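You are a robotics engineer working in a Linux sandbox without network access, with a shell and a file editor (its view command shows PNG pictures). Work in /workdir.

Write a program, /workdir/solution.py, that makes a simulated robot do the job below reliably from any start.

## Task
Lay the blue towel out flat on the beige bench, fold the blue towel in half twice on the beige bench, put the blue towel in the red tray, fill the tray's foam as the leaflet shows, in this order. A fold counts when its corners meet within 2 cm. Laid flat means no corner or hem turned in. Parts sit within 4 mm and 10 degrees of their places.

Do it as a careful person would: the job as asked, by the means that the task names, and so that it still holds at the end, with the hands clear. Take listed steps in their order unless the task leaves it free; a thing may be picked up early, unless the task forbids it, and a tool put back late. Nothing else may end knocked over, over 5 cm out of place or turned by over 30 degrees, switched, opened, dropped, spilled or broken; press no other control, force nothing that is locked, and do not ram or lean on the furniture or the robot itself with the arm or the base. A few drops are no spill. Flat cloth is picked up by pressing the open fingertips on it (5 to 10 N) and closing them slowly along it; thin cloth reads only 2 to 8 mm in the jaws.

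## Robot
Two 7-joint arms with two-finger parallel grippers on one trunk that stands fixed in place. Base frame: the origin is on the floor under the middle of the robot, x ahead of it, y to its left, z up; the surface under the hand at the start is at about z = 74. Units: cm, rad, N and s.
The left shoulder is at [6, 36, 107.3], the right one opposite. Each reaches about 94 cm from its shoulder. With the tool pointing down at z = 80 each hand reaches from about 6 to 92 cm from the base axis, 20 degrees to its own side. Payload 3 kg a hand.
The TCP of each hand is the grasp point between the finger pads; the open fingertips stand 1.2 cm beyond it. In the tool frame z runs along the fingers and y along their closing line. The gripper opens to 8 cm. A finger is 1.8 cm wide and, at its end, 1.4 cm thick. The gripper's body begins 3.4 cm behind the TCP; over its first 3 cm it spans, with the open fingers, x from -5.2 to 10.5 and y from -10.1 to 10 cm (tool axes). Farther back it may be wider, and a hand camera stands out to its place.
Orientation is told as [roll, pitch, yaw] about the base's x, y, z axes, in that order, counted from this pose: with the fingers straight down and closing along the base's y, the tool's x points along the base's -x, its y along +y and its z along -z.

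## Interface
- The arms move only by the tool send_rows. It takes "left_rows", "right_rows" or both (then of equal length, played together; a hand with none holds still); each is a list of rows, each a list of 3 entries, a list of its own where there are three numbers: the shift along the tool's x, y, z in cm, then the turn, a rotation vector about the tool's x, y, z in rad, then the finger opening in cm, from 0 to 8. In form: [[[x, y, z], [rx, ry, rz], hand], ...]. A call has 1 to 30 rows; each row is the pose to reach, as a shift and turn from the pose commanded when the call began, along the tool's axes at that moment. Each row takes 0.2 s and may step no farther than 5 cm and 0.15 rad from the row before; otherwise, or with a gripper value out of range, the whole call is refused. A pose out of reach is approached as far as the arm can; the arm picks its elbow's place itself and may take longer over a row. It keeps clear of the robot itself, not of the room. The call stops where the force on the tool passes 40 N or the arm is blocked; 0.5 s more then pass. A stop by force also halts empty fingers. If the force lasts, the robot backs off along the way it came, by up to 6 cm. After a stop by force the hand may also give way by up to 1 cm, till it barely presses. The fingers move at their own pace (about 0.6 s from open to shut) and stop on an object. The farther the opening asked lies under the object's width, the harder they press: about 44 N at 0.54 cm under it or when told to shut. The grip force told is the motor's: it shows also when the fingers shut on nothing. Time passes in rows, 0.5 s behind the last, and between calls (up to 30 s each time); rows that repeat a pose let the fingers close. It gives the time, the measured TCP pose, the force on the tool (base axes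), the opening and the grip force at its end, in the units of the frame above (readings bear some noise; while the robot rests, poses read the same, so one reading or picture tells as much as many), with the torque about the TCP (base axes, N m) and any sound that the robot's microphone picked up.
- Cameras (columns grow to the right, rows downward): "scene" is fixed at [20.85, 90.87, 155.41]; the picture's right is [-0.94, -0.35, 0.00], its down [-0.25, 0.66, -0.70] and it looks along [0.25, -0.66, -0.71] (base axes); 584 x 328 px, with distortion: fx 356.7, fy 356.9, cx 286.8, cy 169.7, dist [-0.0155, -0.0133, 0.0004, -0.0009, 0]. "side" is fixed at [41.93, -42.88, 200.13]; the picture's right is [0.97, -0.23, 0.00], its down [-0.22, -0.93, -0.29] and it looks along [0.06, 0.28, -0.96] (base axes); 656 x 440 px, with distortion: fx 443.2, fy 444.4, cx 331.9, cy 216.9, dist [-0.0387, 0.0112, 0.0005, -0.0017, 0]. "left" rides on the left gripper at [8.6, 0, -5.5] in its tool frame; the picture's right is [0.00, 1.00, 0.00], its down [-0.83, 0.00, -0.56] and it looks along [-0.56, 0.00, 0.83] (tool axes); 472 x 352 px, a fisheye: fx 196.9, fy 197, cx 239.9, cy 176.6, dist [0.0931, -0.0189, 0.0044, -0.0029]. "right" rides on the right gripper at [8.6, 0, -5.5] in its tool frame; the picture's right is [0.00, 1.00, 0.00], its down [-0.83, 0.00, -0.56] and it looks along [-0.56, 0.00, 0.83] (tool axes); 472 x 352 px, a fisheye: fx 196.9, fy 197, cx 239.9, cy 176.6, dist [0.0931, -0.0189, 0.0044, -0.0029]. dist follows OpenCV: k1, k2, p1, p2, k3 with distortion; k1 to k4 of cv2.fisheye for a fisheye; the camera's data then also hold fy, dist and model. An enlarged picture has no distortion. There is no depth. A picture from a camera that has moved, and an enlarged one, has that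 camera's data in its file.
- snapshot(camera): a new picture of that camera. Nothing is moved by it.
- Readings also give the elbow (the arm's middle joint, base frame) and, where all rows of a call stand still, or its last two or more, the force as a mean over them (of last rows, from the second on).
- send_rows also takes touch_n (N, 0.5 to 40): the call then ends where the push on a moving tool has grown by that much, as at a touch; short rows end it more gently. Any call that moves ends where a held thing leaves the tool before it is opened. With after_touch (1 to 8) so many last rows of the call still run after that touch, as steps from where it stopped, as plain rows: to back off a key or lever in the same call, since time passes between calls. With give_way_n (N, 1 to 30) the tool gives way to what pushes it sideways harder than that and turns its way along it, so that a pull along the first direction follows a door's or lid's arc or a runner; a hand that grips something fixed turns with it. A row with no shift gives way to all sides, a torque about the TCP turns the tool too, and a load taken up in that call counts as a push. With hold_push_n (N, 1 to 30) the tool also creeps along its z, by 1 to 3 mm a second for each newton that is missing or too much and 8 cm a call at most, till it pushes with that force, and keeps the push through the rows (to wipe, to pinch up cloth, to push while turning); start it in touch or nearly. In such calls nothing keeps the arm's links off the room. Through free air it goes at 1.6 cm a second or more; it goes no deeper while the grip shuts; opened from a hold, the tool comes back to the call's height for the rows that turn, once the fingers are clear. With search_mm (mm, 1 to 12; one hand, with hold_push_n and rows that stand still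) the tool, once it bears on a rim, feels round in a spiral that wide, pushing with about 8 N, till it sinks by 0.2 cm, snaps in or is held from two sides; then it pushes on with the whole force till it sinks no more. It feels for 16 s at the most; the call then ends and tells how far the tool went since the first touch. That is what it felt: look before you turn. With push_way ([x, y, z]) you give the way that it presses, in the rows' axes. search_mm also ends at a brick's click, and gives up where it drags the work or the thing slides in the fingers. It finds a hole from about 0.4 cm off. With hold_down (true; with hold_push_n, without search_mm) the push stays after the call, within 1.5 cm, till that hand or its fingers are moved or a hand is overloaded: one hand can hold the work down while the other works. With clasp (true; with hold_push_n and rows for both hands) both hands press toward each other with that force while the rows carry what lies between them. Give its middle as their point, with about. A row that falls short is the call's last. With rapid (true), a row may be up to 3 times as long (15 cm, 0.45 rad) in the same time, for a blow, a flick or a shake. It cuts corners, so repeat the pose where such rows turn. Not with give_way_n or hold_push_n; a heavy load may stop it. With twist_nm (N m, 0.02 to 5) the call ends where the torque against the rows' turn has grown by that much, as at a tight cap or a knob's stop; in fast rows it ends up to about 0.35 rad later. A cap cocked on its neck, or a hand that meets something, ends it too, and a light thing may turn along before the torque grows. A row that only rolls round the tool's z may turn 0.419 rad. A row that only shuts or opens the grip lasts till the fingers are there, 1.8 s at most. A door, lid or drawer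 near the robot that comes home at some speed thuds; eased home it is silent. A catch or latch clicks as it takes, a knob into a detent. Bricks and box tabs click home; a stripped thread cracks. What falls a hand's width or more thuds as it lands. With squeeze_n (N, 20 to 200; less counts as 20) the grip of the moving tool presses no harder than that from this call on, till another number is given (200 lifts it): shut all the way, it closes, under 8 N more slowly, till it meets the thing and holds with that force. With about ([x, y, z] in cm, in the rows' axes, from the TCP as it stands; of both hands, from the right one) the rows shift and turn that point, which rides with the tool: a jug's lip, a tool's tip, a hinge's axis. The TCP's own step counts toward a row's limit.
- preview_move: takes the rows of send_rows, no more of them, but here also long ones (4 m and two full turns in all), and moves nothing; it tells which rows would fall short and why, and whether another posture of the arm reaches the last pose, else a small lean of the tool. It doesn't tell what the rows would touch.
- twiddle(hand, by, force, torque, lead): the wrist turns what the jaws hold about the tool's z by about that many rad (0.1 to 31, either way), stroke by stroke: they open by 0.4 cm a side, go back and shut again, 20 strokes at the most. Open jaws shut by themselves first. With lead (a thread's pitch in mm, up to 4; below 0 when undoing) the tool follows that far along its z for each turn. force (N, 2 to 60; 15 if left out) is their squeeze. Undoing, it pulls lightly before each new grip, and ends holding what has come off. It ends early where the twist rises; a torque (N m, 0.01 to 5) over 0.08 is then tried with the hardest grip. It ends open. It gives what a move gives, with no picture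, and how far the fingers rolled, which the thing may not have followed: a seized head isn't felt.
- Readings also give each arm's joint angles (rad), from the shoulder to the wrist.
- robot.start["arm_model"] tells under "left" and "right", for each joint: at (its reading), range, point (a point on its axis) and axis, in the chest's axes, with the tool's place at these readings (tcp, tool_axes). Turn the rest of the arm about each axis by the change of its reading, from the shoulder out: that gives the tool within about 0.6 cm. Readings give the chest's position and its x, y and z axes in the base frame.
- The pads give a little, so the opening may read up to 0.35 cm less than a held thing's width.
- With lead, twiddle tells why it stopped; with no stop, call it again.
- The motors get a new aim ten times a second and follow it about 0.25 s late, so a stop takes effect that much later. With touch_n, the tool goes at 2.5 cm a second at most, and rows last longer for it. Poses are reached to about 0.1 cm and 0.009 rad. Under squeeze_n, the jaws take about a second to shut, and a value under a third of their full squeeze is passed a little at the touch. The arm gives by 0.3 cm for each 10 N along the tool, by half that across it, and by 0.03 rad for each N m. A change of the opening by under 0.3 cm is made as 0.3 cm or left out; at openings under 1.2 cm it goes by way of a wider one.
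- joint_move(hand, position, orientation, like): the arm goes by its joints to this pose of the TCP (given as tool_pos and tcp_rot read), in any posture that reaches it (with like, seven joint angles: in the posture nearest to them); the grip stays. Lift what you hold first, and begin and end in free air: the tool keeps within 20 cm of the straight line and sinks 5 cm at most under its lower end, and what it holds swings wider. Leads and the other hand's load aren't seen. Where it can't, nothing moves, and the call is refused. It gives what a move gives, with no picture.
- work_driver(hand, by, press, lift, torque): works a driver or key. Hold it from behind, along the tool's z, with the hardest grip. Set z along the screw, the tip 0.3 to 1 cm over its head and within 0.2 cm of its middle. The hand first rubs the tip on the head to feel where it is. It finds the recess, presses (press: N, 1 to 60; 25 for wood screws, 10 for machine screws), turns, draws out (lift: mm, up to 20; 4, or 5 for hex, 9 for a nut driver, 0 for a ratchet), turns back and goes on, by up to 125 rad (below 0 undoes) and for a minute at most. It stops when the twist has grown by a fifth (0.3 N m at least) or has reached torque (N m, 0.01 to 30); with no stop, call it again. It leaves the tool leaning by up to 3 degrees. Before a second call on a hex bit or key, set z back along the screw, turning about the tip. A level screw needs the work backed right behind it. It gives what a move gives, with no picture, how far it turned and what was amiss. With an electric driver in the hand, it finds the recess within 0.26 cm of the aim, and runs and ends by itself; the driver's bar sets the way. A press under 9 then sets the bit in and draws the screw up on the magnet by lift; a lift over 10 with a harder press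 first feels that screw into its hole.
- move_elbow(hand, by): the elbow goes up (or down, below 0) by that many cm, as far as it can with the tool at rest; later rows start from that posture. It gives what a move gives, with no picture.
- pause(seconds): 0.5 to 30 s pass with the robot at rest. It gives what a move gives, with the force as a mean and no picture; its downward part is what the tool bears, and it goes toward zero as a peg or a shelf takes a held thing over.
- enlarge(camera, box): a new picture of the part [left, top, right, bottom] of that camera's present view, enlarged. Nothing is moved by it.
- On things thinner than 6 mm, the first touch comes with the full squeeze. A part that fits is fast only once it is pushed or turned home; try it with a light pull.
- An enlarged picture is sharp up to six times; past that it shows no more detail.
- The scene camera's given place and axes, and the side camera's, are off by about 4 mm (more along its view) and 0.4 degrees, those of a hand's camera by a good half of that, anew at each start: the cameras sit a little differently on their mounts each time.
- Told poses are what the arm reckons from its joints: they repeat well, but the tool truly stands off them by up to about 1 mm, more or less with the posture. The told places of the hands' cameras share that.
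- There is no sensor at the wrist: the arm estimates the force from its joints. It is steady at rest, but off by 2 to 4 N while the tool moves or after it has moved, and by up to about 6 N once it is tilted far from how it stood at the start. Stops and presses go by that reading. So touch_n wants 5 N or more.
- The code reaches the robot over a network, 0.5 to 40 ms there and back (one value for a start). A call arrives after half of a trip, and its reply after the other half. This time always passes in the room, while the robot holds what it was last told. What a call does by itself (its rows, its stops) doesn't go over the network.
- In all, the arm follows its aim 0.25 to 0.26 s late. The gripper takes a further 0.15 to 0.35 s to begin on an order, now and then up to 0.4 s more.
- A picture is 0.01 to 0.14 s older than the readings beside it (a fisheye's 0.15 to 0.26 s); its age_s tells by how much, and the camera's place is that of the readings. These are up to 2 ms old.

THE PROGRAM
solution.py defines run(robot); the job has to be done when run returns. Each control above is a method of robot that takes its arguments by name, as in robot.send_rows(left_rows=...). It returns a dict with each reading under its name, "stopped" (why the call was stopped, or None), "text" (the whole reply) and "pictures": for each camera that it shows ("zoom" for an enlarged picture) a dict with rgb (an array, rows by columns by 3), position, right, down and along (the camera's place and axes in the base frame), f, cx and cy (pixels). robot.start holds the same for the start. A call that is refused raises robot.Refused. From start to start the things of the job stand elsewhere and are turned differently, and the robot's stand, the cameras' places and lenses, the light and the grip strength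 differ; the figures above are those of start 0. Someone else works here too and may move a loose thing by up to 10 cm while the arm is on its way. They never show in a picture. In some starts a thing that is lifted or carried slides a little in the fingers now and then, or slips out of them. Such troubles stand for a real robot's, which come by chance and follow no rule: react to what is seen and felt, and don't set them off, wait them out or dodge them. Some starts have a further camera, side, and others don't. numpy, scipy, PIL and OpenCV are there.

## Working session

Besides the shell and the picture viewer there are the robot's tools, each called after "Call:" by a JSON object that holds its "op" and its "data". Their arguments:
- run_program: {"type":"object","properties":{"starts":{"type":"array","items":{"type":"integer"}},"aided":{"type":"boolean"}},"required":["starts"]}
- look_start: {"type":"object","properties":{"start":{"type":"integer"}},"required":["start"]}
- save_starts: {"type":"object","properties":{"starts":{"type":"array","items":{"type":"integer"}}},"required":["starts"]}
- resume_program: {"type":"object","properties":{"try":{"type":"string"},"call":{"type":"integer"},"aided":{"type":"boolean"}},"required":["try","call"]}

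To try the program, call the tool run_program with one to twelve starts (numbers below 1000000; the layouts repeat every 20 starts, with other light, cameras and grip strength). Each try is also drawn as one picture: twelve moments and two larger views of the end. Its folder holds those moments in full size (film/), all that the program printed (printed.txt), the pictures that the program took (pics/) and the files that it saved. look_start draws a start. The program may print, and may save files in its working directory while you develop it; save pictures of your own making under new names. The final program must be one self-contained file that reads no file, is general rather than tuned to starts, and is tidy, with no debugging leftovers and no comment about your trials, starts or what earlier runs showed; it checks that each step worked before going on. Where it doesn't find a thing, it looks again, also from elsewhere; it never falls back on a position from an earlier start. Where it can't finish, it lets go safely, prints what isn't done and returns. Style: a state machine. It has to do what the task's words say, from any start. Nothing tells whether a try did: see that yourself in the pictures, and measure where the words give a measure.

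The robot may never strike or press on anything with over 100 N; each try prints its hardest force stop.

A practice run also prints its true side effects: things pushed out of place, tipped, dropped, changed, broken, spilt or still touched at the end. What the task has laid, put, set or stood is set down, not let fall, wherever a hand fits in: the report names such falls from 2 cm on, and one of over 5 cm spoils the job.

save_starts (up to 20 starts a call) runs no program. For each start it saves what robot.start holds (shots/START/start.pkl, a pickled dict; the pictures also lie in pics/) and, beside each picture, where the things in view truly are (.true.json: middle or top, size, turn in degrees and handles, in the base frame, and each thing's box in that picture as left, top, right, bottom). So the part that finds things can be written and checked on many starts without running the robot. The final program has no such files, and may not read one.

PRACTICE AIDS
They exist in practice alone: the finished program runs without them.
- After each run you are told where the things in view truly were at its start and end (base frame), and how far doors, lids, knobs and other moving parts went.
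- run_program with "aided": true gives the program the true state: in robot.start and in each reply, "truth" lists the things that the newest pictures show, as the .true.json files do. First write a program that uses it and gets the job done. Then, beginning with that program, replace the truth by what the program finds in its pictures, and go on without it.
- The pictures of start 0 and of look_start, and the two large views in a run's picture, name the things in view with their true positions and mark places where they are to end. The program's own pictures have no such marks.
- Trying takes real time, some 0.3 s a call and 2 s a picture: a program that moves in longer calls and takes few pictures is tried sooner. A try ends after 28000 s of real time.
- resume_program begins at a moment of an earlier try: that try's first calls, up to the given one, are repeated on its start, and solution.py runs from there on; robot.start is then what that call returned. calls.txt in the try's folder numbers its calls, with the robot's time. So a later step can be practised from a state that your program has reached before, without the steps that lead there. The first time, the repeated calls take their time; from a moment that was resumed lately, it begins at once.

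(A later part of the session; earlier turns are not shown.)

```bash
cd /workdir && cat src/4_towel.py
```

```text
# ---------------------------------------------------------------- the towel's outline

def evened(rim):
    """A rim smoothed, anticlockwise, in steps of 0.2 cm."""
    if cv2.contourArea(rim.astype(np.float32), True) < 0:
        rim = rim[::-1]
    rim = gaussian_filter1d(rim, 1.5, axis=0, mode="wrap")
    rim = np.vstack([rim, rim[:1]])
    run = np.r_[0, np.cumsum(norm(np.diff(rim, axis=0)))]
    return np.stack([np.interp(np.arange(0, run[-1], 0.2), run, rim[:, k]) for k in (0, 1)], 1)


def area(rim):
    return cv2.contourArea(rim.astype(np.float32))


def bends(rim, span):
    a, b = rim - np.roll(rim, span, 0), np.roll(rim, -span, 0) - rim
    return np.arctan2(a[:, 0] * b[:, 1] - a[:, 1] * b[:, 0], (a * b).sum(1))


def tips(rim):
    sharp = bends(rim, 5)
    return [i for i in range(len(rim)) if sharp[i] > 0.5 and sharp[i] == sharp.take(range(i - 6, i + 7), mode="wrap").max()]


def hems(rim):
    """Stretches of the rim that may be a whole hem, best first: (score, first index, last index)."""
    sharp, wide = bends(rim, 5), bends(rim, 12)
    found = []
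    for i, j in product(tips(rim), repeat=2):
        count = (j - i) % len(rim)
        if 110 < count < 190:
            between = sharp.take(range(i + 8, i + count - 7), mode="wrap")
            rough = (np.maximum(-between - 0.2, 0) + np.maximum(between - 0.6, 0)).sum()
            score = sum(min(wide[k], 1.5) + 0.5 * min(sharp[k], 1.3) for k in (i, j))
            found.append((score - 0.2 * abs(count * 0.2 - 32) - 0.2 * rough, i, j))
    return sorted(found, reverse=True)


def chord(rim, point, direction):
    """Where a line through a point leaves the rim, backward and forward, as distances along it."""
    along = (rim[np.abs((rim - point) @ perp(direction)) < 0.4] - point) @ direction
    need(len(along) > 1 and np.ptp(along) > 2, "the towel is not where its outline suggests")
    middle = (along.min() + along.max()) / 2
    return along[along < middle].mean(), along[along > middle].mean()


def corner_of(rim, u, v):
    """Where the two sides of a rim that face along u and along v meet."""
    a, b = rim @ u, rim @ v
    x, y = a[np.argmax(a + b)], b[np.argmax(a + b)]
    first, second = (a > x - 2) & (np.abs(b - y + 2.5) < 1.2), (b > y - 2) & (np.abs(a - x + 2.5) < 1.2)
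    return u * (np.median(a[first]) if first.any() else x) + v * (np.median(b[second]) if second.any() else y)


class Rectangle:
    """The rectangle along the sides of a rim; u points roughly ahead and v to the left."""

    def __init__(self, rim):
        self.rim = rim
        self.centre, _, angle = cv2.minAreaRect(rim.astype(np.float32))
        self.u = towards(wrap(np.radians(angle), np.pi / 2))
        for _ in range(2):
            sides = []
            for d in (self.u, perp(self.u), -self.u, -perp(self.u)):
                out, along = (rim - self.centre) @ d, (rim - self.centre) @ perp(d)
                side = (out > 0.3 * out.max()) & (np.abs(along) < 0.33 * np.ptp(along))
                sides.append(np.polyfit(along[side], out[side], 1) if side.sum() > 5 else (0, out.max()))
            slope, out = np.transpose(sides)
            self.centre = self.centre + self.u * (out[0] - out[2]) / 2 + perp(self.u) * (out[1] - out[3]) / 2
            self.u = towards(heading(self.u) - np.median(slope))
        self.v, self.size = perp(self.u), out[:2] + out[2:]

    def corner_gap(self):
        """How far the rim is from the rectangle's corners, at most."""
        corners = self.centre + grid([-0.5, 0.5], [-0.5, 0.5]).reshape(-1, 2) * self.size @ np.array([self.u, self.v])
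        return norm(self.rim[:, None] - corners).min(0).max()


def grooves(view, rim, margin):
    """The area of the dark lines that hems and pleats draw inside a rim, farther in than a margin."""
    inside = cv2.fillPoly(np.zeros(view.seen.shape, np.uint8), [((rim - view.origin) / view.res).astype(np.int32)], 1)
    deep = cv2.distanceTransform(inside, cv2.DIST_L2, 5) * view.res > margin
    shade = np.log(cv2.GaussianBlur(view.rgb[..., 1:].sum(-1) + 20, (0, 0), 1.0))
    groove = cv2.morphologyEx(shade, cv2.MORPH_BLACKHAT, cv2.getStructuringElement(cv2.MORPH_ELLIPSE, (7, 7)))
    return (deep & (groove > 0.05)).sum() * view.res ** 2


# least and most of the short and of the long side, widest gap at a corner, most groove
NEAT = (((32.0, 35.0), (32.0, 35.0), 1.1, np.inf), ((15.5, 17.5), (32.0, 34.8), 1.3, 1.0), ((15.5, 17.6), (15.5, 17.9), 1.4, 1.0))


def is_neat(view, rim, folds):
    """Whether the towel lies flat, or folded so many times with its corners together."""
    box, (*sides, gap, groove) = Rectangle(rim), NEAT[folds]
    return (all(low < size < high for size, (low, high) in zip(sorted(box.size), sides)) and area(rim) > 0.96 * box.size.prod()
            and box.corner_gap() < gap and grooves(view, rim, 1.8) < groove)


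# ---------------------------------------------------------------- handling the towel

ELBOW_OUT = (-0.7, 1.1, 1.4, 2.1, -1.1, 1.4, -0.3)
ELBOW_AHEAD = (-0.3, 0.9, 1.1, 2.6, -2.1, 1.0, 1.3)
ELBOW_UP = (0.0, 0.1, 0.0, 2.1, 0.0, 0.9, 0.0)
ABREAST = {"left": -np.pi / 2, "right": np.pi / 2}
PRESS_Z = BENCH_Z + 1.1
SPLAY = 0.25
TILT = 0.33
OVER, JUT = -3, 1.9
TRAIL = ((0, 91.2), (1, 88.2), (5, 85.7), (13.7, 78.5), (17.2, 76.6))


class Scoop(NamedTuple):
    """How a hand takes several layers at once."""
    bite: float         # from the cloth's end to the pinning finger
    inset: float        # from the cloth's side to that finger
    level: float        # the height over the bench that it is pressed down to
    tilt: float = 0.0   # the hand's lean, which takes the pushing finger below the bench's edge
    drop: float = 0.0   # or else how much lower that finger goes, on the bench
    ease: float = 0.0   # how far the hand rises while it shuts


def pair(centre, z, span, splay=0.0, back=0.0, turn=0.0):
    """Waypoints for both hands abreast, leaning apart and back toward the robot; turn swings the pair round."""
    out = {h: towards(turn + SIGN[h] * np.pi / 2) for h in HANDS}
    return {h: way(centre + out[h] * span / 2, z, ABREAST[h] + turn, leaning(out[h], splay) + leaning(-AHEAD, back)) for h in HANDS}


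def pinning(hand, pin, turn, tilt, gap):
    """The waypoint, one of a pair abreast, at which the far finger's tip rests on a point; tilt lowers the near finger."""
    u = towards(turn)
    yaw, lean = ABREAST[hand] + turn, leaning(SIGN[hand] * perp(u), SPLAY) + leaning(-u, tilt)
    place = pin - frame(yaw, lean) @ vec(0.9, SIGN[hand] * gap / 2, 1.2)
    return way(place, place[2], yaw, lean, gap)


class Towel:
    """The two-handed work on the towel."""

    def __init__(self, rig, bench):
        self.rig, self.bench = rig, bench
        self.centre = self.lane = self.scene = self.hint = None

    def ready(self, like):
        """Puts the arms, well above the bench, in a posture."""
        rig, waiting = self.rig, set(HANDS)
        for hand in HANDS * 2:
            if hand in waiting:
                place = (self.bench.edge + 17, self.bench.home[1] + 25 + SIGN[hand] * 22)
                with suppress(rig.robot.Refused):
                    rig.attempt(**{hand: way(z=max(92, rig.aim[hand][2]), grip=8)})
                    rig.posture(hand, way(place, 104, ABREAST[hand] * (like is ELBOW_OUT), (0, 0)), like)
                    waiting.remove(hand)
        need(not waiting, "an arm cannot get into its posture")

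    def stand_back(self):
        """Takes both hands up off the towel, and the left one aside."""
        rig, paths = self.rig, {}
        for hand, pose in rig.aim.items():
            y = SIGN[hand] * max(SIGN[hand] * pose[1], SIGN[hand] * self.centre[1] + 14)
            up = way((np.clip(pose[0], 44, self.bench.edge + 20), y), max(94, pose[2]), pose[3], (0, 0), pose[6])
            paths[hand] = [way(z=max(pose[2], min(pose[2] + 4, 83))), in_reach(hand, up, 27)]
        paths["left"].append(way((max(46, self.bench.edge + 10), self.lane + 38), 108, -0.9, (0, 0), 8))
        rig.move(**paths)

    def view(self, half=21, height=116):
        """The towel's rim as seen from above."""
        rig, bench = self.rig, self.bench
        self.stand_back()
        for _ in range(3):
            rig.move(hold=1, right=rig.overhead("right", (min(self.centre[0] - 2, bench.edge + 22), self.centre[1]), height))
            view = rig.look("right", self.centre, half, BENCH_Z + 0.2)
            rims = view.patches(is_towel(*view.tint(bench.paper["right"])), 30)
            if rims:
                middle = (rims[0].min(0) + rims[0].max(0)) / 2
                whole = np.abs(rims[0] - self.centre).max() < half + 0.5
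                self.centre = middle
                if whole:
                    self.scene = view
                    return evened(rims[0])
            half, height = half + 6, min(height + 8, 126)
        raise Setback("the towel is not in sight")

    def reachable(self, *pairs):
        return {h: [in_reach(h, filled(p[h], self.rig.aim[h]), 27) for p in pairs] for h in HANDS}

    def sweep(self, *pairs, **arguments):
        """Moves both hands, with the towel, through pairs of waypoints."""
        self.rig.move(**self.reachable(*pairs), **arguments)

    # ----- taking hold

    def stances(self, hand, xy, yaw, opening):
        """Ways to set open fingertips on a point, square to a yaw and clear of the things around: (cost, waypoint)."""
        obstacles, found = self.bench.obstacles(), []
        for quarter, lean in product((-1, 0, 1, 2), (0, -0.25, 0.25, 0.5)):
            turn = ABREAST[hand] + wrap(yaw + quarter * np.pi / 2 - ABREAST[hand])
            pose = way(xy, PRESS_Z + 0.7 * abs(lean), turn, leaning(towards(turn), lean), opening)
            on_bench = xy[0] - self.bench.edge > max(2, 0.8 + abs(np.sin(turn)) * (opening / 2 + 0.7))
            if on_bench and room(pose, obstacles) > 0.5 and 25 < norm(stretch_of(hand, pose)) < 71.3:
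                found.append((abs(turn - ABREAST[hand]) + 2 * abs(lean) + lean + 0.8 * abs(quarter), pose))
        return found

    def approach(self, grasps):
        """Paths that bring the hands from well above to just over their grasps, the right one ahead of the left."""
        paths = {}
        for hand, grasp in grasps.items():
            start, top = self.rig.aim[hand], 103 if hand == "left" and grasp[0] > self.bench.leaflet[0] - 12 else 90
            high, low = (in_reach(hand, filled(way(z=min(z, start[2])), grasp), 27) for z in (top, 84))
            paths[hand] = [high if hand == "right" else 0.7 * start + 0.3 * high, high, low, filled(way(z=grasp[2] + 2), grasp)]
        return paths

    def press(self, grasps):
        """Brings the fingertips down on the towel."""
        rig = self.rig
        rig.move(**{h: filled(way(z=g[2] + 0.9), g) for h, g in grasps.items()})
        rig.rub(step=0.25, hold=1, **grasps)
        print('  press', [(round(rig.pos[h][2] - g[2], 2), round(rig.force[h][2])) for h, g in grasps.items()], end='') #DEV

    def pinch(self, grasps):
        """Gathers a ridge of cloth between the fingers and lifts it a little."""
        self.press(grasps)
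        closing = {h: [filled(way(grip=gap), g) for gap in (*np.linspace(g[6], 1.4, 5)[1:], 0, 0, 0)] for h, g in grasps.items()}
        self.rig.rub(options={"squeeze_n": 200}, **closing)
        self.lift(list(grasps), vec(0, 0))

    def lift(self, hands, shift):
        rig = self.rig
        if max(rig.width[h] for h in hands) > 0.5:
            rig.fingers(**{h: 0 for h in hands})
        rig.rub(step=1.0, **{h: way(rig.aim[h][:2] + shift, BENCH_Z + 4.5, grip=0) for h in hands})
        print(' lifted', [rig.width[h] for h in hands]) #DEV
        need(min(rig.width[h] for h in hands) > 0.12, "a hand missed the towel")

    def tauten(self, poses, spans):
        """Draws the hands apart, through the waypoints that poses gives for each span, till the towel pulls; gives the span before."""
        rig, pulls = self.rig, []
        for span in spans:
            self.sweep(poses(span), hold=1)
            pulls.append((rig.force["right"] - rig.force["left"]) @ unit(rig.pos["left"] - rig.pos["right"]))
            if pulls[-1] - pulls[0] > 5:
                break
        print('  span %.1f' % span, np.round(pulls).astype(int)) #DEV
        return spans[len(pulls) - 2]

    # ----- laying it flat

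    def hem_grasps(self, rim, candidates):
        """Grasps at the ends of the first hem that both hands can get at, and the turns that bring it across; or None."""
        for _, *ends in candidates:
            options, turns = [], {}
            for hand, (k, sense) in zip(HANDS, sorted(zip(ends, (1, -1)), key=lambda end: -rim[end[0], 1])):
                along = unit(rim[(k + sense * 22) % len(rim)] - rim[(k + sense * 3) % len(rim)])
                turns[hand] = wrap(heading(along) - ABREAST[hand])
                options.append(self.stances(hand, rim[k] + 1.8 * along + 1.5 * sense * perp(along), ABREAST[hand] + turns[hand], 4.0))
            for left, right in sorted(product(*options), key=lambda both: both[0][0] + both[1][0])[:12]:
                grasps = {"left": left[1], "right": right[1]}
                apart = min(room(left[1], shell(right[1])), room(right[1], shell(left[1])))
                if apart > 1.5 and self.rig.feasible(**self.approach(grasps)):
                    print('  hem %.1f' % _, [np.round(g[:6] - [self.bench.edge, self.lane, 74, 0, 0, 0], 1) for g in grasps.values()]) #DEV
                    return grasps, turns

    def spread(self, grasps, turns):
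        """Lifts the towel by the ends of a hem and lays it toward the robot, till that hem hangs over the bench's edge."""
        self.rig.move(**self.approach(grasps))
        self.pinch(grasps)
        yaws = {h: np.clip(g[3] - turns[h], *sorted((0, ABREAST[h]))) for h, g in grasps.items()}

        def held(x, z, span, back=0.0):
            return {h: filled(way(yaw=yaws[h]), p) for h, p in pair(vec(self.bench.edge + x, self.lane), z, span, back=back).items()}

        self.sweep({h: way(z=86) for h in HANDS}, held(22, 109, 19))
        span = self.tauten(lambda s: held(22, 109, s), (20, 22.5, 24.5, 26, 27, 28, 29, 30))
        self.sweep(held(36, 107, span, 0.45), hold=3)
        self.sweep(held(35, 103, span, 0.45), held(28, 99, span, 0.2), held(8, 81, span), step=2.5)
        self.sweep(held(OVER, 78.5, span) if span > 25 and self.trails_far() else held(6, 78, span), step=2.5, hold=1)
        self.rig.fingers(left=[2, 4, 5, 5], right=[2, 4, 5, 5])
        self.centre = vec(self.bench.edge + 14, self.lane)

    def trails_far(self):
        """Whether enough of the held towel lies on the bench to keep it there when its hem hangs over the edge."""
        blue = False
        for hand in HANDS:
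            view = TopView(self.rig.robot.snapshot(camera=hand)["pictures"][hand], (self.bench.edge + 31, self.lane), (9, 20), res=0.4)
            blue = blue | is_towel(*view.tint(self.bench.paper[hand])) & view.seen
            print('  far', hand, int((is_towel(*view.tint(self.bench.paper[hand])) & view.seen).sum() * 0.16), end='') #DEV
        print() #DEV
        return blue.sum() * view.res ** 2 > 120

    def draw_out(self, rim):
        """Draws the towel away from the robot under two fingertips on its far hem, which pulls it straight."""
        box, obstacles, grasps, goals = Rectangle(rim), self.bench.obstacles(), {}, {}
        for hand in HANDS:
            for aside in SIGN[hand] * np.arange(min(box.size[1] / 2 - 2, 14.5), 3, -1):
                goal = in_reach(hand, way((self.bench.edge + TOWEL_SIDE + 1.2, self.lane + aside), PRESS_Z, 0, (0, 0), 0.5))
                goal[2] += 0.1 + 0.7 * norm(goal[4:6])
                point = box.centre + box.v * aside
                grasps[hand], goals[hand] = filled(way(point + box.u * (chord(rim, point, box.u)[1] - 1.6)), goal), goal
                if min(room(goal, obstacles), room(grasps[hand], obstacles)) > 1:
                    break
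        self.rig.move(**self.approach(grasps))
        self.press(grasps)
        self.rig.rub(step=0.8, hold=1, **goals)
        print(' drawn', [self.rig.force[h] for h in HANDS], aside) #DEV
        self.centre = vec(self.bench.edge + 19, self.lane)

    def shake_out(self, rim):
        """Hangs the towel by the sharpest corner that a hand can get at and trails it out on the bench."""
        rig, sharp, edge = self.rig, bends(rim, 10), self.bench.edge
        options = []
        for k, hand in product(tips(rim), HANDS):
            inward = unit(rim[(k + 10) % len(rim)] + rim[k - 10] - 2 * rim[k])
            point = rim[k] + 2.6 * inward
            options += [(0.3 * cost - sharp[k] + 0.04 * norm(point - self.hint), hand, grasp)
                        for cost, grasp in self.stances(hand, point, heading(inward), 3.6)]
        for _, hand, grasp in sorted(options, key=lambda option: option[0])[:12]:
            if rig.feasible(**self.approach({hand: grasp})):
                break
        else:
            raise Setback("no corner of the towel can be got at")
        print('  tip', hand, np.round(grasp[:6] - [edge, self.lane, 74, 0, 0, 0], 1)) #DEV
        if hand == "left":
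            self.bench.withdraw("right")
        rig.move(**{hand: [*self.approach({hand: grasp})[hand][:-1], way(z=grasp[2] + 3)]})
        rig.attempt(step=0.25, options={"touch_n": 6}, **{hand: grasp})
        grasp[2] = max(grasp[2], rig.pos[hand][2] - 0.3)
        self.pinch({hand: grasp})
        far, near = (vec(edge + x, self.lane + y) for x, y in ((min(30, 72 - edge), 15), (8, -15)))
        path = ((rig.aim[hand], 96), (far, 122), (far, 118), (0.9 * far + 0.1 * near, 110), (near, 78))
        rig.move(step=3, **{hand: [in_reach(hand, way(xy, z, ABREAST[hand], (0, 0), 0), 27) for xy, z in path]})
        rig.fingers(**{hand: [2, 4, 5, 5]})
        self.centre = (far + near) / 2

    def put_down(self):
        """Lays whatever the hands hold of the towel on the bench."""
        rig = self.rig
        hands = [h for h in HANDS if rig.aim[h][6] == 0]
        if any(rig.width[h] > 0.12 and rig.pos[h][2] > 81 for h in hands):
            middle = np.mean([rig.aim[h][:3] for h in hands], 0)
            ahead = min(8 + 0.6 * (middle[2] - 78), 24)
            shifts = (vec(self.bench.edge + x, self.lane, z) - middle for x, z in ((ahead, middle[2]), (8, 78.5)))
            poses = [{h: filled(way(rig.aim[h][:2] + shift[:2], rig.aim[h][2] + shift[2]), rig.aim[h]) for h in hands} for shift in shifts]
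            rig.attempt(step=3, **{h: [in_reach(h, p[h], 27) for p in poses] for h in hands})
            self.centre = vec(self.bench.edge + 16, self.lane)

    # ----- folding

    def strip_place(self):
        """The middle and heading for the doubled towel, so that one corner juts over the bench's edge and the hands have room at both ends."""
        bench = self.bench
        side, obstacles, options = bench.berth()[1] + 11.5, bench.obstacles(), []
        for y, turn in product(side + np.arange(10, 30), np.arange(-0.55, -0.2, 0.05)):
            u, v = towards(turn), perp(towards(turn))
            end = vec(bench.edge - JUT + turn, y) + v * TOWEL_SIDE / 4
            grips = {h: pinning(h, vec(*(end + u * 2.5 + SIGN[h] * v * 7.6), BENCH_Z), turn, TILT * (h == "right"), 2) for h in HANDS}
            margins = (*((norm(stretch_of(h, grips[h])) - 24) / 2 for h in HANDS), y + TOWEL_SIDE * u[1] - side - 1,
                       room(pair(end + u * 31, 77, 13.4, SPLAY, turn=turn)["left"], obstacles))
            options.append((min(*margins, 2) - abs(turn + 0.35) - 0.01 * y, end + u * TOWEL_SIDE / 2, turn, margins))
        print('  place', np.round(max(options, key=lambda option: option[0])[3], 1)) #DEV
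        return max(options, key=lambda option: option[0])[1:3]

    def fold_once(self, rim):
        """Lifts the flat towel by the ends of its midline, swings it round and lays it down doubled, moving to the left."""
        bench, box = self.bench, Rectangle(rim)
        bench.edge = find_edge(self.scene, bench.paper["right"], bench.edge + 1.5, 3, self.lane + np.arange(-18, 18))
        right, left = chord(rim, box.centre, box.v)
        middle, span, turn = box.centre + box.v * (left + right) / 2, left - right - 2.8, heading(box.u)
        goal, slant = self.strip_place()
        grasps = {h: filled(p, way(grip=4.4)) for h, p in pair(middle, PRESS_Z, span, turn=turn).items()}
        self.rig.move(**self.approach(grasps))
        self.pinch(grasps)
        self.sweep(pair(middle, 86, span - 1, turn=turn), pair(middle, 93, span - 1.2), step=2.5)
        span = self.tauten(lambda s: pair(middle, 93, s), span + vec(-0.8, -0.2, 0.4, 1.0))
        forward = perp(towards(slant))
        start = goal - forward * 11
        for turn in slant + np.pi / 2 * vec(1, -1) * (1 if goal[1] < -2 else -1):
            swing = [pair(middle + (start - middle) * k, 93, span - 0.3, turn=turn * k) for k in np.linspace(0, 1, 7)[1:]]
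            laying = [pair(start + forward * run, z, span, turn=turn) for run, z in TRAIL]
            if self.rig.feasible(**self.reachable(*swing[1::2], *laying[::2], pair(goal + forward * 9, 77, span, turn=turn))):
                break
            print('not', turn, self.rig.preview[:300]) #DEV
        self.sweep(*swing, turn=0.1, hold=3)
        self.sweep(*laying, step=2)
        self.lay_down(forward, 0.0)
        self.centre = goal

    def lay_down(self, forward, thickness, opening=4.0):
        """Lowers the held cloth and opens the leading fingers; the hands move and open by turns, as grippers lag."""
        rig = self.rig
        rig.rub(step=0.3, **{h: way(z=PRESS_Z + 0.55 + thickness + 0.7 * norm(rig.aim[h][4:6])) for h in HANDS})
        if V.get('pics') and thickness: rig.robot.enlarge(camera='right', box=[110, 100, 370, 270]); rig.robot.tw('down') #DEV
        paths = {h: [] for h in HANDS}
        for hand, gap in product(HANDS, np.linspace(1.3, opening, 4)):
            paths[hand] += [way(grip=gap), in_reach(hand, filled(way(rig.aim[hand][:2] + forward * gap / 2, grip=gap), rig.aim[hand]), 0)]
        rig.rub(hold=1, **paths)
        if V.get('pics') and thickness: rig.robot.enlarge(camera='right', box=[110, 100, 370, 270]); rig.robot.tw('open') #DEV

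    def scoop(self, rim, scoops):
        """Takes every layer of the near end at both corners: one finger of each hand pins it and the other pushes it against that."""
        rig, box = self.rig, Rectangle(rim)
        turn, end = heading(box.u), box.centre - box.u * (box.size[0] / 2 - 3)
        sides = dict(zip(HANDS[::-1], chord(rim, end, box.v)))
        pins = {}
        for hand, aside in sides.items():
            hem = chord(rim, end + box.v * (aside - SIGN[hand] * 2.3), box.u)[0]
            pins[hand] = end + box.u * (hem + scoops[hand].bite) + box.v * (aside - SIGN[hand] * scoops[hand].inset)

        def pose(hand, gap, up=0.0, grip=None):
            how = scoops[hand]
            waypoint = pinning(hand, vec(*pins[hand], BENCH_Z + how.level + up), turn, how.tilt + how.drop / (gap + 1.4), gap)
            return filled(way(grip=grip), waypoint)

        gaps = {h: np.linspace(1.3 + scoops[h].bite, 1.3, 1 + int(2.2 * scoops["right"].bite)) for h in HANDS}
        hover = {h: pose(h, gaps[h][0], 3) for h in HANDS}
        high = {h: filled(way(hover[h][:2] + box.u * 4 + SIGN[h] * box.v * 2, 88), hover[h]) for h in HANDS}
        for ahead in (0, 5, 10, 15) if scoops["right"].tilt else ():
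            with suppress(rig.robot.Refused):
                rig.posture("right", filled(way(high["right"][:2] + AHEAD * ahead, 88 + ahead / 2), high["right"]), ELBOW_AHEAD)
                break
        rig.move(**{h: [high[h], hover[h]] for h in HANDS})
        self.press({h: pose(h, gaps[h][0]) for h in HANDS})
        if V.get('pics'): rig.robot.enlarge(camera='right', box=[110, 100, 370, 270]); rig.robot.tw('pinned') #DEV
        rig.rub(options={"squeeze_n": 200},
                **{h: [pose(h, gap, grip=grip) for wider, gap in zip(gaps[h], gaps[h][1:]) for grip in (wider, gap)] for h in HANDS})
        if V.get('pics'): rig.robot.enlarge(camera='right', box=[110, 100, 370, 270]); print([rig.force[h] for h in HANDS], end=''); rig.robot.tw('narrow') #DEV
        rig.rub(**{h: [pose(h, 0.5, up * scoops[h].ease, grip) for grip, up in ((1.3, 0.3), (0, 0.3), (0, 1))] for h in HANDS})
        rig.fingers(left=0, right=0)
        if V.get('pics'): rig.robot.enlarge(camera='right', box=[110, 100, 370, 270]); print([(rig.force[h], rig.width[h]) for h in HANDS], end=''); rig.robot.tw('shut') #DEV
        self.lift(HANDS, box.u * 2.8)
        if V.get('pics'): rig.robot.enlarge(camera='right', box=[110, 100, 370, 270]); rig.robot.tw('lifted') #DEV
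        return sides["left"] - sides["right"] - scoops["left"].inset - scoops["right"].inset - 1.4

    def far_corner(self, box, expected):
        """Where the right hand, on its way there, sees the doubled towel's far right corner."""
        view = self.rig.look("right", expected + box.v * 2, 7, BENCH_Z + 0.25, 0.07)
        around = box_distance((view.xy - expected) @ np.array([box.u, box.v]).T - (0, 2), (5, 5)) < 0
        rims = view.patches(is_towel(*view.tint(self.bench.paper["right"])) & around, 12)
        corner = corner_of(rims[0], box.u, -box.v) if rims else expected
        print('  corner', corner - expected) #DEV
        return corner if norm(corner - expected) < 3 else expected

    def fold_twice(self, rim):
        """Carries the jutting end of the doubled towel over onto its far end."""
        box = Rectangle(rim)
        turn, corner = heading(box.u), corner_of(rim, box.u, -box.v)
        bite = np.clip((self.bench.edge - rim[:, 0].min() + 0.6) / box.u[0], 2.3, 3.3)
        scoops = {"left": Scoop(2.3, 1.4, 0.0, drop=0.27, ease=0.45), "right": Scoop(bite, 0.8, 0.0, tilt=TILT, ease=0.45)}
        print('  jut %.2f' % (self.bench.edge - rim[:, 0].min()), 'edge %.2f' % (self.bench.edge - self.rig.robot.edge)) #DEV
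        span = self.scoop(rim, scoops)

        def arc(*points):
            end = corner + box.v * (span / 2 + 1.25)
            return ({h: pair(end - box.u * (short + scoops[h].bite), z, span, SPLAY, turn=turn)[h] for h in HANDS} for short, z in points)

        self.sweep(*arc((20, 84.2), (14.2, 88.2), (10, 87.1), (6, 84)), step=1.5, hold=2)
        corner = self.far_corner(box, corner)
        if V.get('pics'): self.rig.robot.tw('arc'); print('   seen', corner - self.rig.robot.o[:2]) #DEV
        self.sweep(*arc((1.5, 79.2), (0, 77.4)), step=1.5)
        self.lay_down(box.u, 0.45)
        self.centre = box.centre + box.u * 8.3

    # ----- stowing

    def stow(self, rim):
        """Takes the folded towel by the ends of its crease and trails it into the tray's compartment."""
        box, tray, bite = Rectangle(rim), self.bench.tray, V['bite']
        span = self.scoop(rim, {"left": Scoop(bite, 1.4, 0.05, drop=0.36), "right": Scoop(bite, 1.1, 0.05, drop=0.36)})
        goal, u = posed(COMPARTMENT, tray)[:2], towards(tray[3])

        def held(ahead, z, span):
            return pair(goal + u * ahead, z, span, SPLAY, turn=tray[3])

        self.sweep(*(pair(box.centre + box.u * ahead, z, span, SPLAY, turn=heading(box.u)) for ahead, z in ((1, 86), (5, 92), (5, 97))), step=2.5)
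        self.sweep(held(5, 97, span - 0.5), step=3.5)
        span = self.tauten(lambda s: held(5, 97, s), span + vec(-0.5, 0.1, 0.7, 1.3))
        self.sweep(held(9, 97 - bite, span), step=2, hold=3)
        if V.get('pics'): self.rig.robot.enlarge(camera='right', box=[110, 40, 370, 270]); self.rig.robot.tw('hung') #DEV
        trail = ((9, 95.5 - bite), (8, 93 - bite), (4.6, 89.3 - bite), (bite - 6.5, 79.5), (bite - 9.6, 77.8))
        self.sweep(*(held(ahead, z, span) for ahead, z in trail), step=1.2)
        self.lay_down(-u, 0.9, bite)
        self.centre = goal
```

```bash
cd /workdir && cat src/0_base.py src/2_rig.py
```

```text
"""Spreads and folds the blue towel, stows it in the red tray and fills the tray's foam."""
import re
from collections import Counter
from contextlib import suppress
from dataclasses import dataclass
from itertools import product
from typing import Callable, NamedTuple

import cv2
import numpy as np
from scipy.ndimage import gaussian_filter1d, map_coordinates
from scipy.optimize import least_squares, minimize
from scipy.spatial.transform import Rotation

HANDS = ("left", "right")
SIGN = {"left": 1.0, "right": -1.0}
SHOULDER = {"left": np.array([6.0, 36.0, 107.3]), "right": np.array([6.0, -36.0, 107.3])}
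DOWN = np.diag([-1.0, 1.0, -1.0])
BENCH_Z, POCKET_Z, FOAM_Z = 74.0, 74.5, 76.26
TOWEL_SIDE = 33.3
V = dict() #DEV


class Setback(Exception):
    """A step did not come off; the state machine decides how to go on."""


def need(condition, complaint):
    if not condition:
        raise Setback(complaint)


# ---------------------------------------------------------------- geometry

def vec(*values):
    return np.array(values, float)


AHEAD, LEFT = vec(1, 0), vec(0, 1)


def norm(v):
    return np.linalg.norm(v, axis=-1)


def unit(v):
    return np.asarray(v, float) / (norm(v)[..., None] + 1e-12)


def perp(v):
    return vec(-v[1], v[0])


def heading(v):
    return float(np.arctan2(v[1], v[0]))


def towards(angle):
    return vec(np.cos(angle), np.sin(angle))


def wrap(angle, period=2 * np.pi):
    return (angle + period / 2) % period - period / 2


def bearing(hand, xy):
    return heading(np.asarray(xy)[:2] - SHOULDER[hand][:2])


def grid(*ranges):
    return np.stack(np.meshgrid(*ranges, indexing="ij"), -1)


def posed(points, pose):
    """Points of a thing that stands at pose [x, y, z, yaw]."""
    c, s = towards(pose[3])
    return np.asarray(points) @ np.array([[c, s, 0], [-s, c, 0], [0, 0, 1]]) + pose[:3]


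def box_distance(offsets, half):
    """Signed distance from a box about the origin."""
    out = np.abs(offsets) - half
    return norm(np.maximum(out, 0)) + np.minimum(out.max(-1), 0)


def frame(yaw, lean=(0.0, 0.0)):
    """Tool axes: fingers down, turned by yaw, then leant by a level rotation vector."""
    turn = Rotation.from_rotvec([lean[0], lean[1], 0]) * Rotation.from_rotvec([0, 0, yaw])
    return turn.as_matrix() @ DOWN


def leaning(side, angle):
    """The lean that takes the gripper's body toward a side."""
    return perp(unit(side)) * angle


def way(xy=None, z=None, yaw=None, lean=None, grip=None):
    """A waypoint [x, y, z, yaw, lean x, lean y, opening]; what is left out stays as it is."""
    blank = (np.nan, np.nan)
    parts = (*(blank if xy is None else xy[:2]), z, yaw, *(blank if lean is None else lean), grip)
    return np.array([np.nan if v is None else v for v in parts], float)


def filled(waypoint, before):
    return np.where(np.isnan(waypoint), before, waypoint)


def turned(*profile):
    """Points on a body of revolution, from (height, radius) pairs."""
    return np.array([[*(r * towards(a)), z] for z, r in profile for a in np.arange(32) * np.pi / 16])


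def boxed(*profile):
    """Points round a block, from (height, half length, half width)."""
    steps = np.linspace(-1, 1, 5 + int(1.5 * profile[0][1]))
    rim = [(i, j) for i in steps for j in steps if 1 in (abs(i), abs(j))]
    return np.array([[i * a, j * b, z] for z, a, b in profile for i, j in rim])


COMPASS = np.array([towards(a) for a in np.arange(24) * np.pi / 12]).T


# ---------------------------------------------------------------- the things of the job

@dataclass(eq=False)
class Part:
    name: str
    colour: Callable        # which tints belong to its coloured portion
    marker: np.ndarray      # points on that portion
    body: np.ndarray        # points on all of it
    waist: float            # the height up to which its sides are straight
    pocket: tuple           # its place in the tray: x, y, yaw
    hole: tuple             # the pocket's radius, or its half length and half width
    period: float = 0.0     # the turn after which it looks the same; 0 if it is round

    def width(self, twist=0.0):
        return 2 * (self.body[:, :2] @ perp(towards(twist))).max()

    @property
    def height(self):
        return self.body[:, 2].max()

    @property
    def fallen(self):
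        """Its points when it lies on its side with its top ahead."""
        return self.body[:, [2, 0, 1]] + vec(0, 0, self.width() / 2)


OIL = Part("oil bottle", lambda u, v, w: (u > 0.6) & (v > -0.15), turned((5.95, 0.74), (7.07, 0.74), (8.6, 0.1)),
           turned((0, 1.58), (2.5, 1.58), (5, 1.58), (7.1, 0.74), (8, 0.3), (8.6, 0.1)), 5.0, (-13.5, -7.5, 0), (1.67,))
TIN = Part("grease tin", lambda u, v, w: (u < -0.62) & (v < 0.05), turned((2.8, 2.4), (3.6, 2.4)),
           turned((0, 2.35), (2.5, 2.4), (3.6, 2.4)), 3.6, (-13.0, 7.0, 0), (2.45,))
BITS = Part("bit case", lambda u, v, w: (u > 0.3) & (v < -0.25), boxed((2.42, 2.6, 1.0), (4.05, 2.6, 1.0), (4.2, 2.45, 0.85)),
            boxed((0, 2.65, 1.08), (2.5, 2.65, 1.08), (4.2, 2.65, 1.08)), 4.1, (-7.5, 0.53, np.pi / 2), (2.76, 1.19), np.pi)
LOCK = Part("threadlock bottle", lambda u, v, w: (u < -0.3) & (v > 0.42), turned((3.95, 1.15), (4.03, 1.15)),
            turned((0, 1.15), (2, 1.15), (4.3, 1.15), (4.9, 0.7), (6, 0.62), (7.1, 0.15)), 4.0, (-14.0, -0.37, 0), (1.22,))
COUPLING = Part("air coupling", lambda u, v, w: w < 0.72, turned((4.2, 0.6)),
                turned((0, 0.8), (2.1, 0.8), (2.3, 1.03), (4.2, 1.03)), 4.1, (-7.5, -7.5, 0), (0.93,))
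PLUGS = Part("earplug case", lambda u, v, w: (u > 0) & (u < 0.5) & (v > 0.3), boxed((2.82, 1.19, 1.19), (3.85, 1.19, 1.19), (4, 1.04, 1.04)),
             boxed((0, 1.28, 1.28), (2.5, 1.28, 1.28), (4, 1.28, 1.28)), 3.9, (-7.2, 8.0, 0), (1.39, 1.39), np.pi / 2)
LEAFLET_ORDER = (OIL, TIN, BITS, LOCK, COUPLING, PLUGS)
TRAY = boxed((0, 17.1, 11.2), (3, 17.1, 11.2))
COMPARTMENT = vec(6.5, 0, 0.4)
LEAFLET = np.array([[10.2 * up, along, 28.7 * up] for up in np.linspace(0, 1, 20) for along in np.linspace(0, 42, 22)])


def pocket_of(part, tray):
    return vec(*posed([*part.pocket[:2], POCKET_Z - BENCH_Z], tray), tray[3] + part.pocket[2])
# ---------------------------------------------------------------- the arms

class Rig:
    """The two arms, moved through waypoints in the base frame."""

    def __init__(self, robot):
        self.robot = robot
        self.pos, self.axes, self.aim, self.width, self.force, self.joints = {}, {}, {}, {}, {}, {}
        self.mount, self.text = {}, ""
        self.read(robot.start)
        for h in HANDS:
            self.aim[h] = self.measured(h, min(8.0, self.width[h]))
            cam, back = dict(robot.start["pictures"][h]), self.axes[h].T
            cam["position"] = back @ (cam["position"] - self.pos[h])
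            cam.update({k: back @ cam[k] for k in ("right", "down", "along")})
            self.mount[h] = cam
        self.trim = {h: np.zeros(6) for h in HANDS}

    def read(self, reply):
        self.text = reply.get("text", "")
        for h in HANDS:
            self.pos[h] = vec(*reply[h + "_tool_pos"])
            self.axes[h] = Rotation.from_euler("xyz", reply[h + "_tcp_rot"]).as_matrix() @ DOWN
            self.width[h] = reply[h + "_gripper_width"]
            self.force[h] = vec(*reply.get(h + "_mean force", reply[h + "_ft_force"]))
            self.joints[h] = vec(*reply[h + "_joint angles"])

    def measured(self, hand, grip, about=None):
        """Where a hand is, as a waypoint; of the yaws that fit, the one nearest to about or to the wrist's turn."""
        along = self.axes[hand][:, 2]
        lean = unit(vec(along[1], -along[0])) * np.arccos(np.clip(-along[2], -1, 1))
        yaw = heading((frame(0, lean) @ DOWN).T @ self.axes[hand] @ DOWN[:, 0])
        if about is None:
            about = bearing(hand, self.pos[hand]) + SIGN[hand] * self.joints[hand][6]
        return vec(*self.pos[hand], about + wrap(yaw - about), *lean, grip)

    def rows(self, paths, step, turn):
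        """Poses in small steps through each hand's waypoints, the hands keeping time."""
        paths = {h: list(np.atleast_2d(w)) for h, w in paths.items()}
        rows = {h: [self.aim[h]] for h in paths}
        for i in range(max(map(len, paths.values()))):
            goals = {h: filled(w[min(i, len(w) - 1)], rows[h][-1]) for h, w in paths.items()}
            count = max(max(norm(d[:3]) / step, np.hypot(d[3], norm(d[4:6])) / turn + 0.05)
                        for d in (goals[h] - rows[h][-1] for h in paths))
            for h in paths:
                line = np.linspace(rows[h][-1], goals[h], int(np.ceil(count)) + 1)[1:]
                line[:, 6] = goals[h][6]
                rows[h].extend(line)
        return {h: poses[1:] for h, poses in rows.items()}

    def feasible(self, **paths):
        """Whether the arms could run through waypoints without falling short."""
        rows = {h + "_rows": self.relative(h, poses) for h, poses in self.rows(paths, 10, 0.5).items()}
        self.preview = self.robot.preview_move(**rows)["text"]
        return "fall short" not in self.preview

    def attempt(self, step=4.5, turn=0.145, hold=0, options=None, **paths):
        """Runs the hands through their waypoints, together; tells whether they got to the last."""
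        rows = {h: poses + poses[-1:] * hold for h, poses in self.rows(paths, step, turn).items()}
        return all(self.send({h: rows[h][first:first + 30] for h in paths}, options or {})
                   for first in range(0, len(next(iter(rows.values()))), 30))

    def move(self, **arguments):
        need(self.attempt(**arguments), "a move was cut short")

    def rub(self, step=4.5, hold=0, options=None, **paths):
        """Runs a short, light move in touch with the bench, going on from where a passing jolt stopped it."""
        rows = {h: poses + poses[-1:] * hold for h, poses in self.rows(paths, step, 0.145).items()}
        for _ in range(8):
            if self.attempt(options=options, **rows):
                return
            stop = re.search(r"stopped in row (\d+)", self.text)
            if not stop or max(norm(self.force[h]) for h in rows) > 25:
                return
            rows = {h: poses[min(int(stop[1]), len(poses)) - 1:] for h, poses in rows.items()}

    def send(self, poses, options):
        reply = self.robot.send_rows(**{h + "_rows": self.relative(h, p) for h, p in poses.items()}, **options)
        self.read(reply)
        cut = reply["stopped"] or "approached as far" in reply["text"]
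        for h, p in poses.items():
            self.aim[h] = self.measured(h, p[-1][6]) if cut or "hold_push_n" in options else p[-1]
        return not cut

    def relative(self, hand, poses):
        aim = self.aim[hand]
        back = frame(aim[3], aim[4:6]).T
        return [[(back @ (p[:3] - aim[:3])).tolist(),
                 Rotation.from_matrix(back @ frame(p[3], p[4:6])).as_rotvec().tolist(), float(p[6])] for p in poses]

    def fingers(self, options=None, **openings):
        """Rows that only work the grippers."""
        return self.attempt(options=options, **{h: [way(grip=g) for g in np.atleast_1d(gs)] for h, gs in openings.items()})

    def posture(self, hand, goal, like):
        """Takes a hand to a waypoint with its joints near the given ones."""
        angles = Rotation.from_matrix(frame(goal[3], goal[4:6]) @ DOWN).as_euler("xyz")
        self.read(self.robot.joint_move(hand=hand, position=goal[:3].tolist(), orientation=angles.tolist(), like=list(like)))
        self.aim[hand] = self.measured(hand, self.aim[hand][6], goal[3])

    def trimmed(self, hand, cam, trim):
        """A hand's picture with its camera's place corrected by a shift and a turn in the tool's axes."""
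        axes = self.axes[hand]
        turn = Rotation.from_rotvec(axes @ trim[3:]).as_matrix()
        return dict(cam, position=cam["position"] + axes @ trim[:3], **{k: turn @ cam[k] for k in ("right", "down", "along")})

    def shoot(self, hand, centre, half, z=BENCH_Z):
        """An enlarged picture of a patch of a level plane, from a hand's camera."""
        hx, hy = np.broadcast_to(half, 2)
        patch = grid(centre[0] + vec(-hx, 0, hx), centre[1] + vec(-hy, 0, hy), [z]).reshape(-1, 3)
        uv = project(self.mount[hand], (patch - self.pos[hand]) @ self.axes[hand])
        size = np.array(self.mount[hand]["rgb"].shape[1::-1])
        low = np.clip(uv.min(0), 0, size - 20)
        high = np.clip(uv.max(0), low + 20, size)
        cam = self.robot.enlarge(camera=hand, box=[int(v) for v in (*low, *high)])["pictures"]["zoom"]
        return self.trimmed(hand, cam, self.trim[hand])

    def look(self, hand, centre, half, z=BENCH_Z, res=0.1):
        return TopView(self.shoot(hand, centre, half, z), centre, np.add(half, 2), z, res)

    def overhead(self, hand, xy, height, pitch=0.3):
        """The waypoint that puts a hand's camera over xy, or as near to that as it reaches."""
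        p = vec(xy[0], xy[1], height) - frame(0, (0, pitch)) @ self.mount[hand]["position"]
        pose = way(p, p[2], 0, (0, pitch), 8)
        while norm(stretch_of(hand, pose)) > 70:
            pose[:2] += unit(SHOULDER[hand][:2] - pose[:2])
            pose[5] = max(pose[5] - 0.03, 0)
        return pose


def room(pose, obstacles):
    """The least distance between the gripper, at a waypoint, and some points."""
    q, gap = (obstacles - pose[:3]) @ frame(pose[3], pose[4:6]), pose[6] / 2
    boxes = (((0, 0, -13.4), (3.8, 10.1, 10)), ((2.65, 0, -13.4), (7.85, 5.5, 10)),
             ((0, 0, -2.1), (1.1, gap + 2.6, 1.3)), ((0, 0, 0.2), (0.9, gap + 1.5, 1.0)))
    return min(box_distance(q - middle, half).min(initial=20) for middle, half in boxes)


def shell(pose):
    """Points on the gripper's body at a waypoint."""
    housing, camera = (grid(xs, np.linspace(-y, y, 7), [-3.4, -8, -13]).reshape(-1, 3) for xs, y in (([-3.8, 0, 3.8], 10), ([-5.2, 7, 10.5], 5.5)))
    return np.vstack([housing, camera]) @ frame(pose[3], pose[4:6]).T + pose[:3]


def stretch_of(hand, pose):
    """From an arm's shoulder to its wrist, at a waypoint."""
    along, back = frame(pose[3], pose[4:6])[:, 2], SHOULDER[hand] - pose[:3]
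    return 8.8 * unit(back - along * (back @ along)) - 21.1 * along - back


def in_reach(hand, pose, least=24, homeward=None):
    """A waypoint, leant as much as it takes for the arm to be neither at full stretch nor folded up."""
    pose, homeward = pose.copy(), SHOULDER[hand][:2] - pose[:2] if homeward is None else homeward
    for _ in range(20):
        span = norm(stretch_of(hand, pose))
        if least < span < 71.3:
            break
        pose[4:6] += leaning(homeward, 0.04 if span > 50 else -0.04)
    return pose


def strain(hand, pose):
    """A penalty for a waypoint near the limits of an arm with its elbow up."""
    stretch, level = stretch_of(hand, pose), pose[3] - bearing(hand, pose)
    span, length = norm(stretch[:2]), norm(stretch)
    dip = 0.21 + np.arccos(min((length ** 2 + 475) / (78.6 * length), 1)) - np.arctan2(stretch[2], span)
    forearm = vec(*unit(stretch[:2]) * np.cos(dip), -np.sin(dip)) @ frame(pose[3], pose[4:6])
    roll = wrap(np.arctan2(-forearm[1], -forearm[0]) - level)
    turn, bend = SIGN[hand] * (level + wrap(roll, np.pi)), np.arccos(forearm[2]) * np.cos(roll)
    return (0.05 * abs(turn) + 20 * max(0, turn - 1.7, -3.3 - turn) + 12 * max(0, 0.15 - bend)
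            + 0.3 * max(0, 24 - span) + 2 * max(0, length - 68))
```

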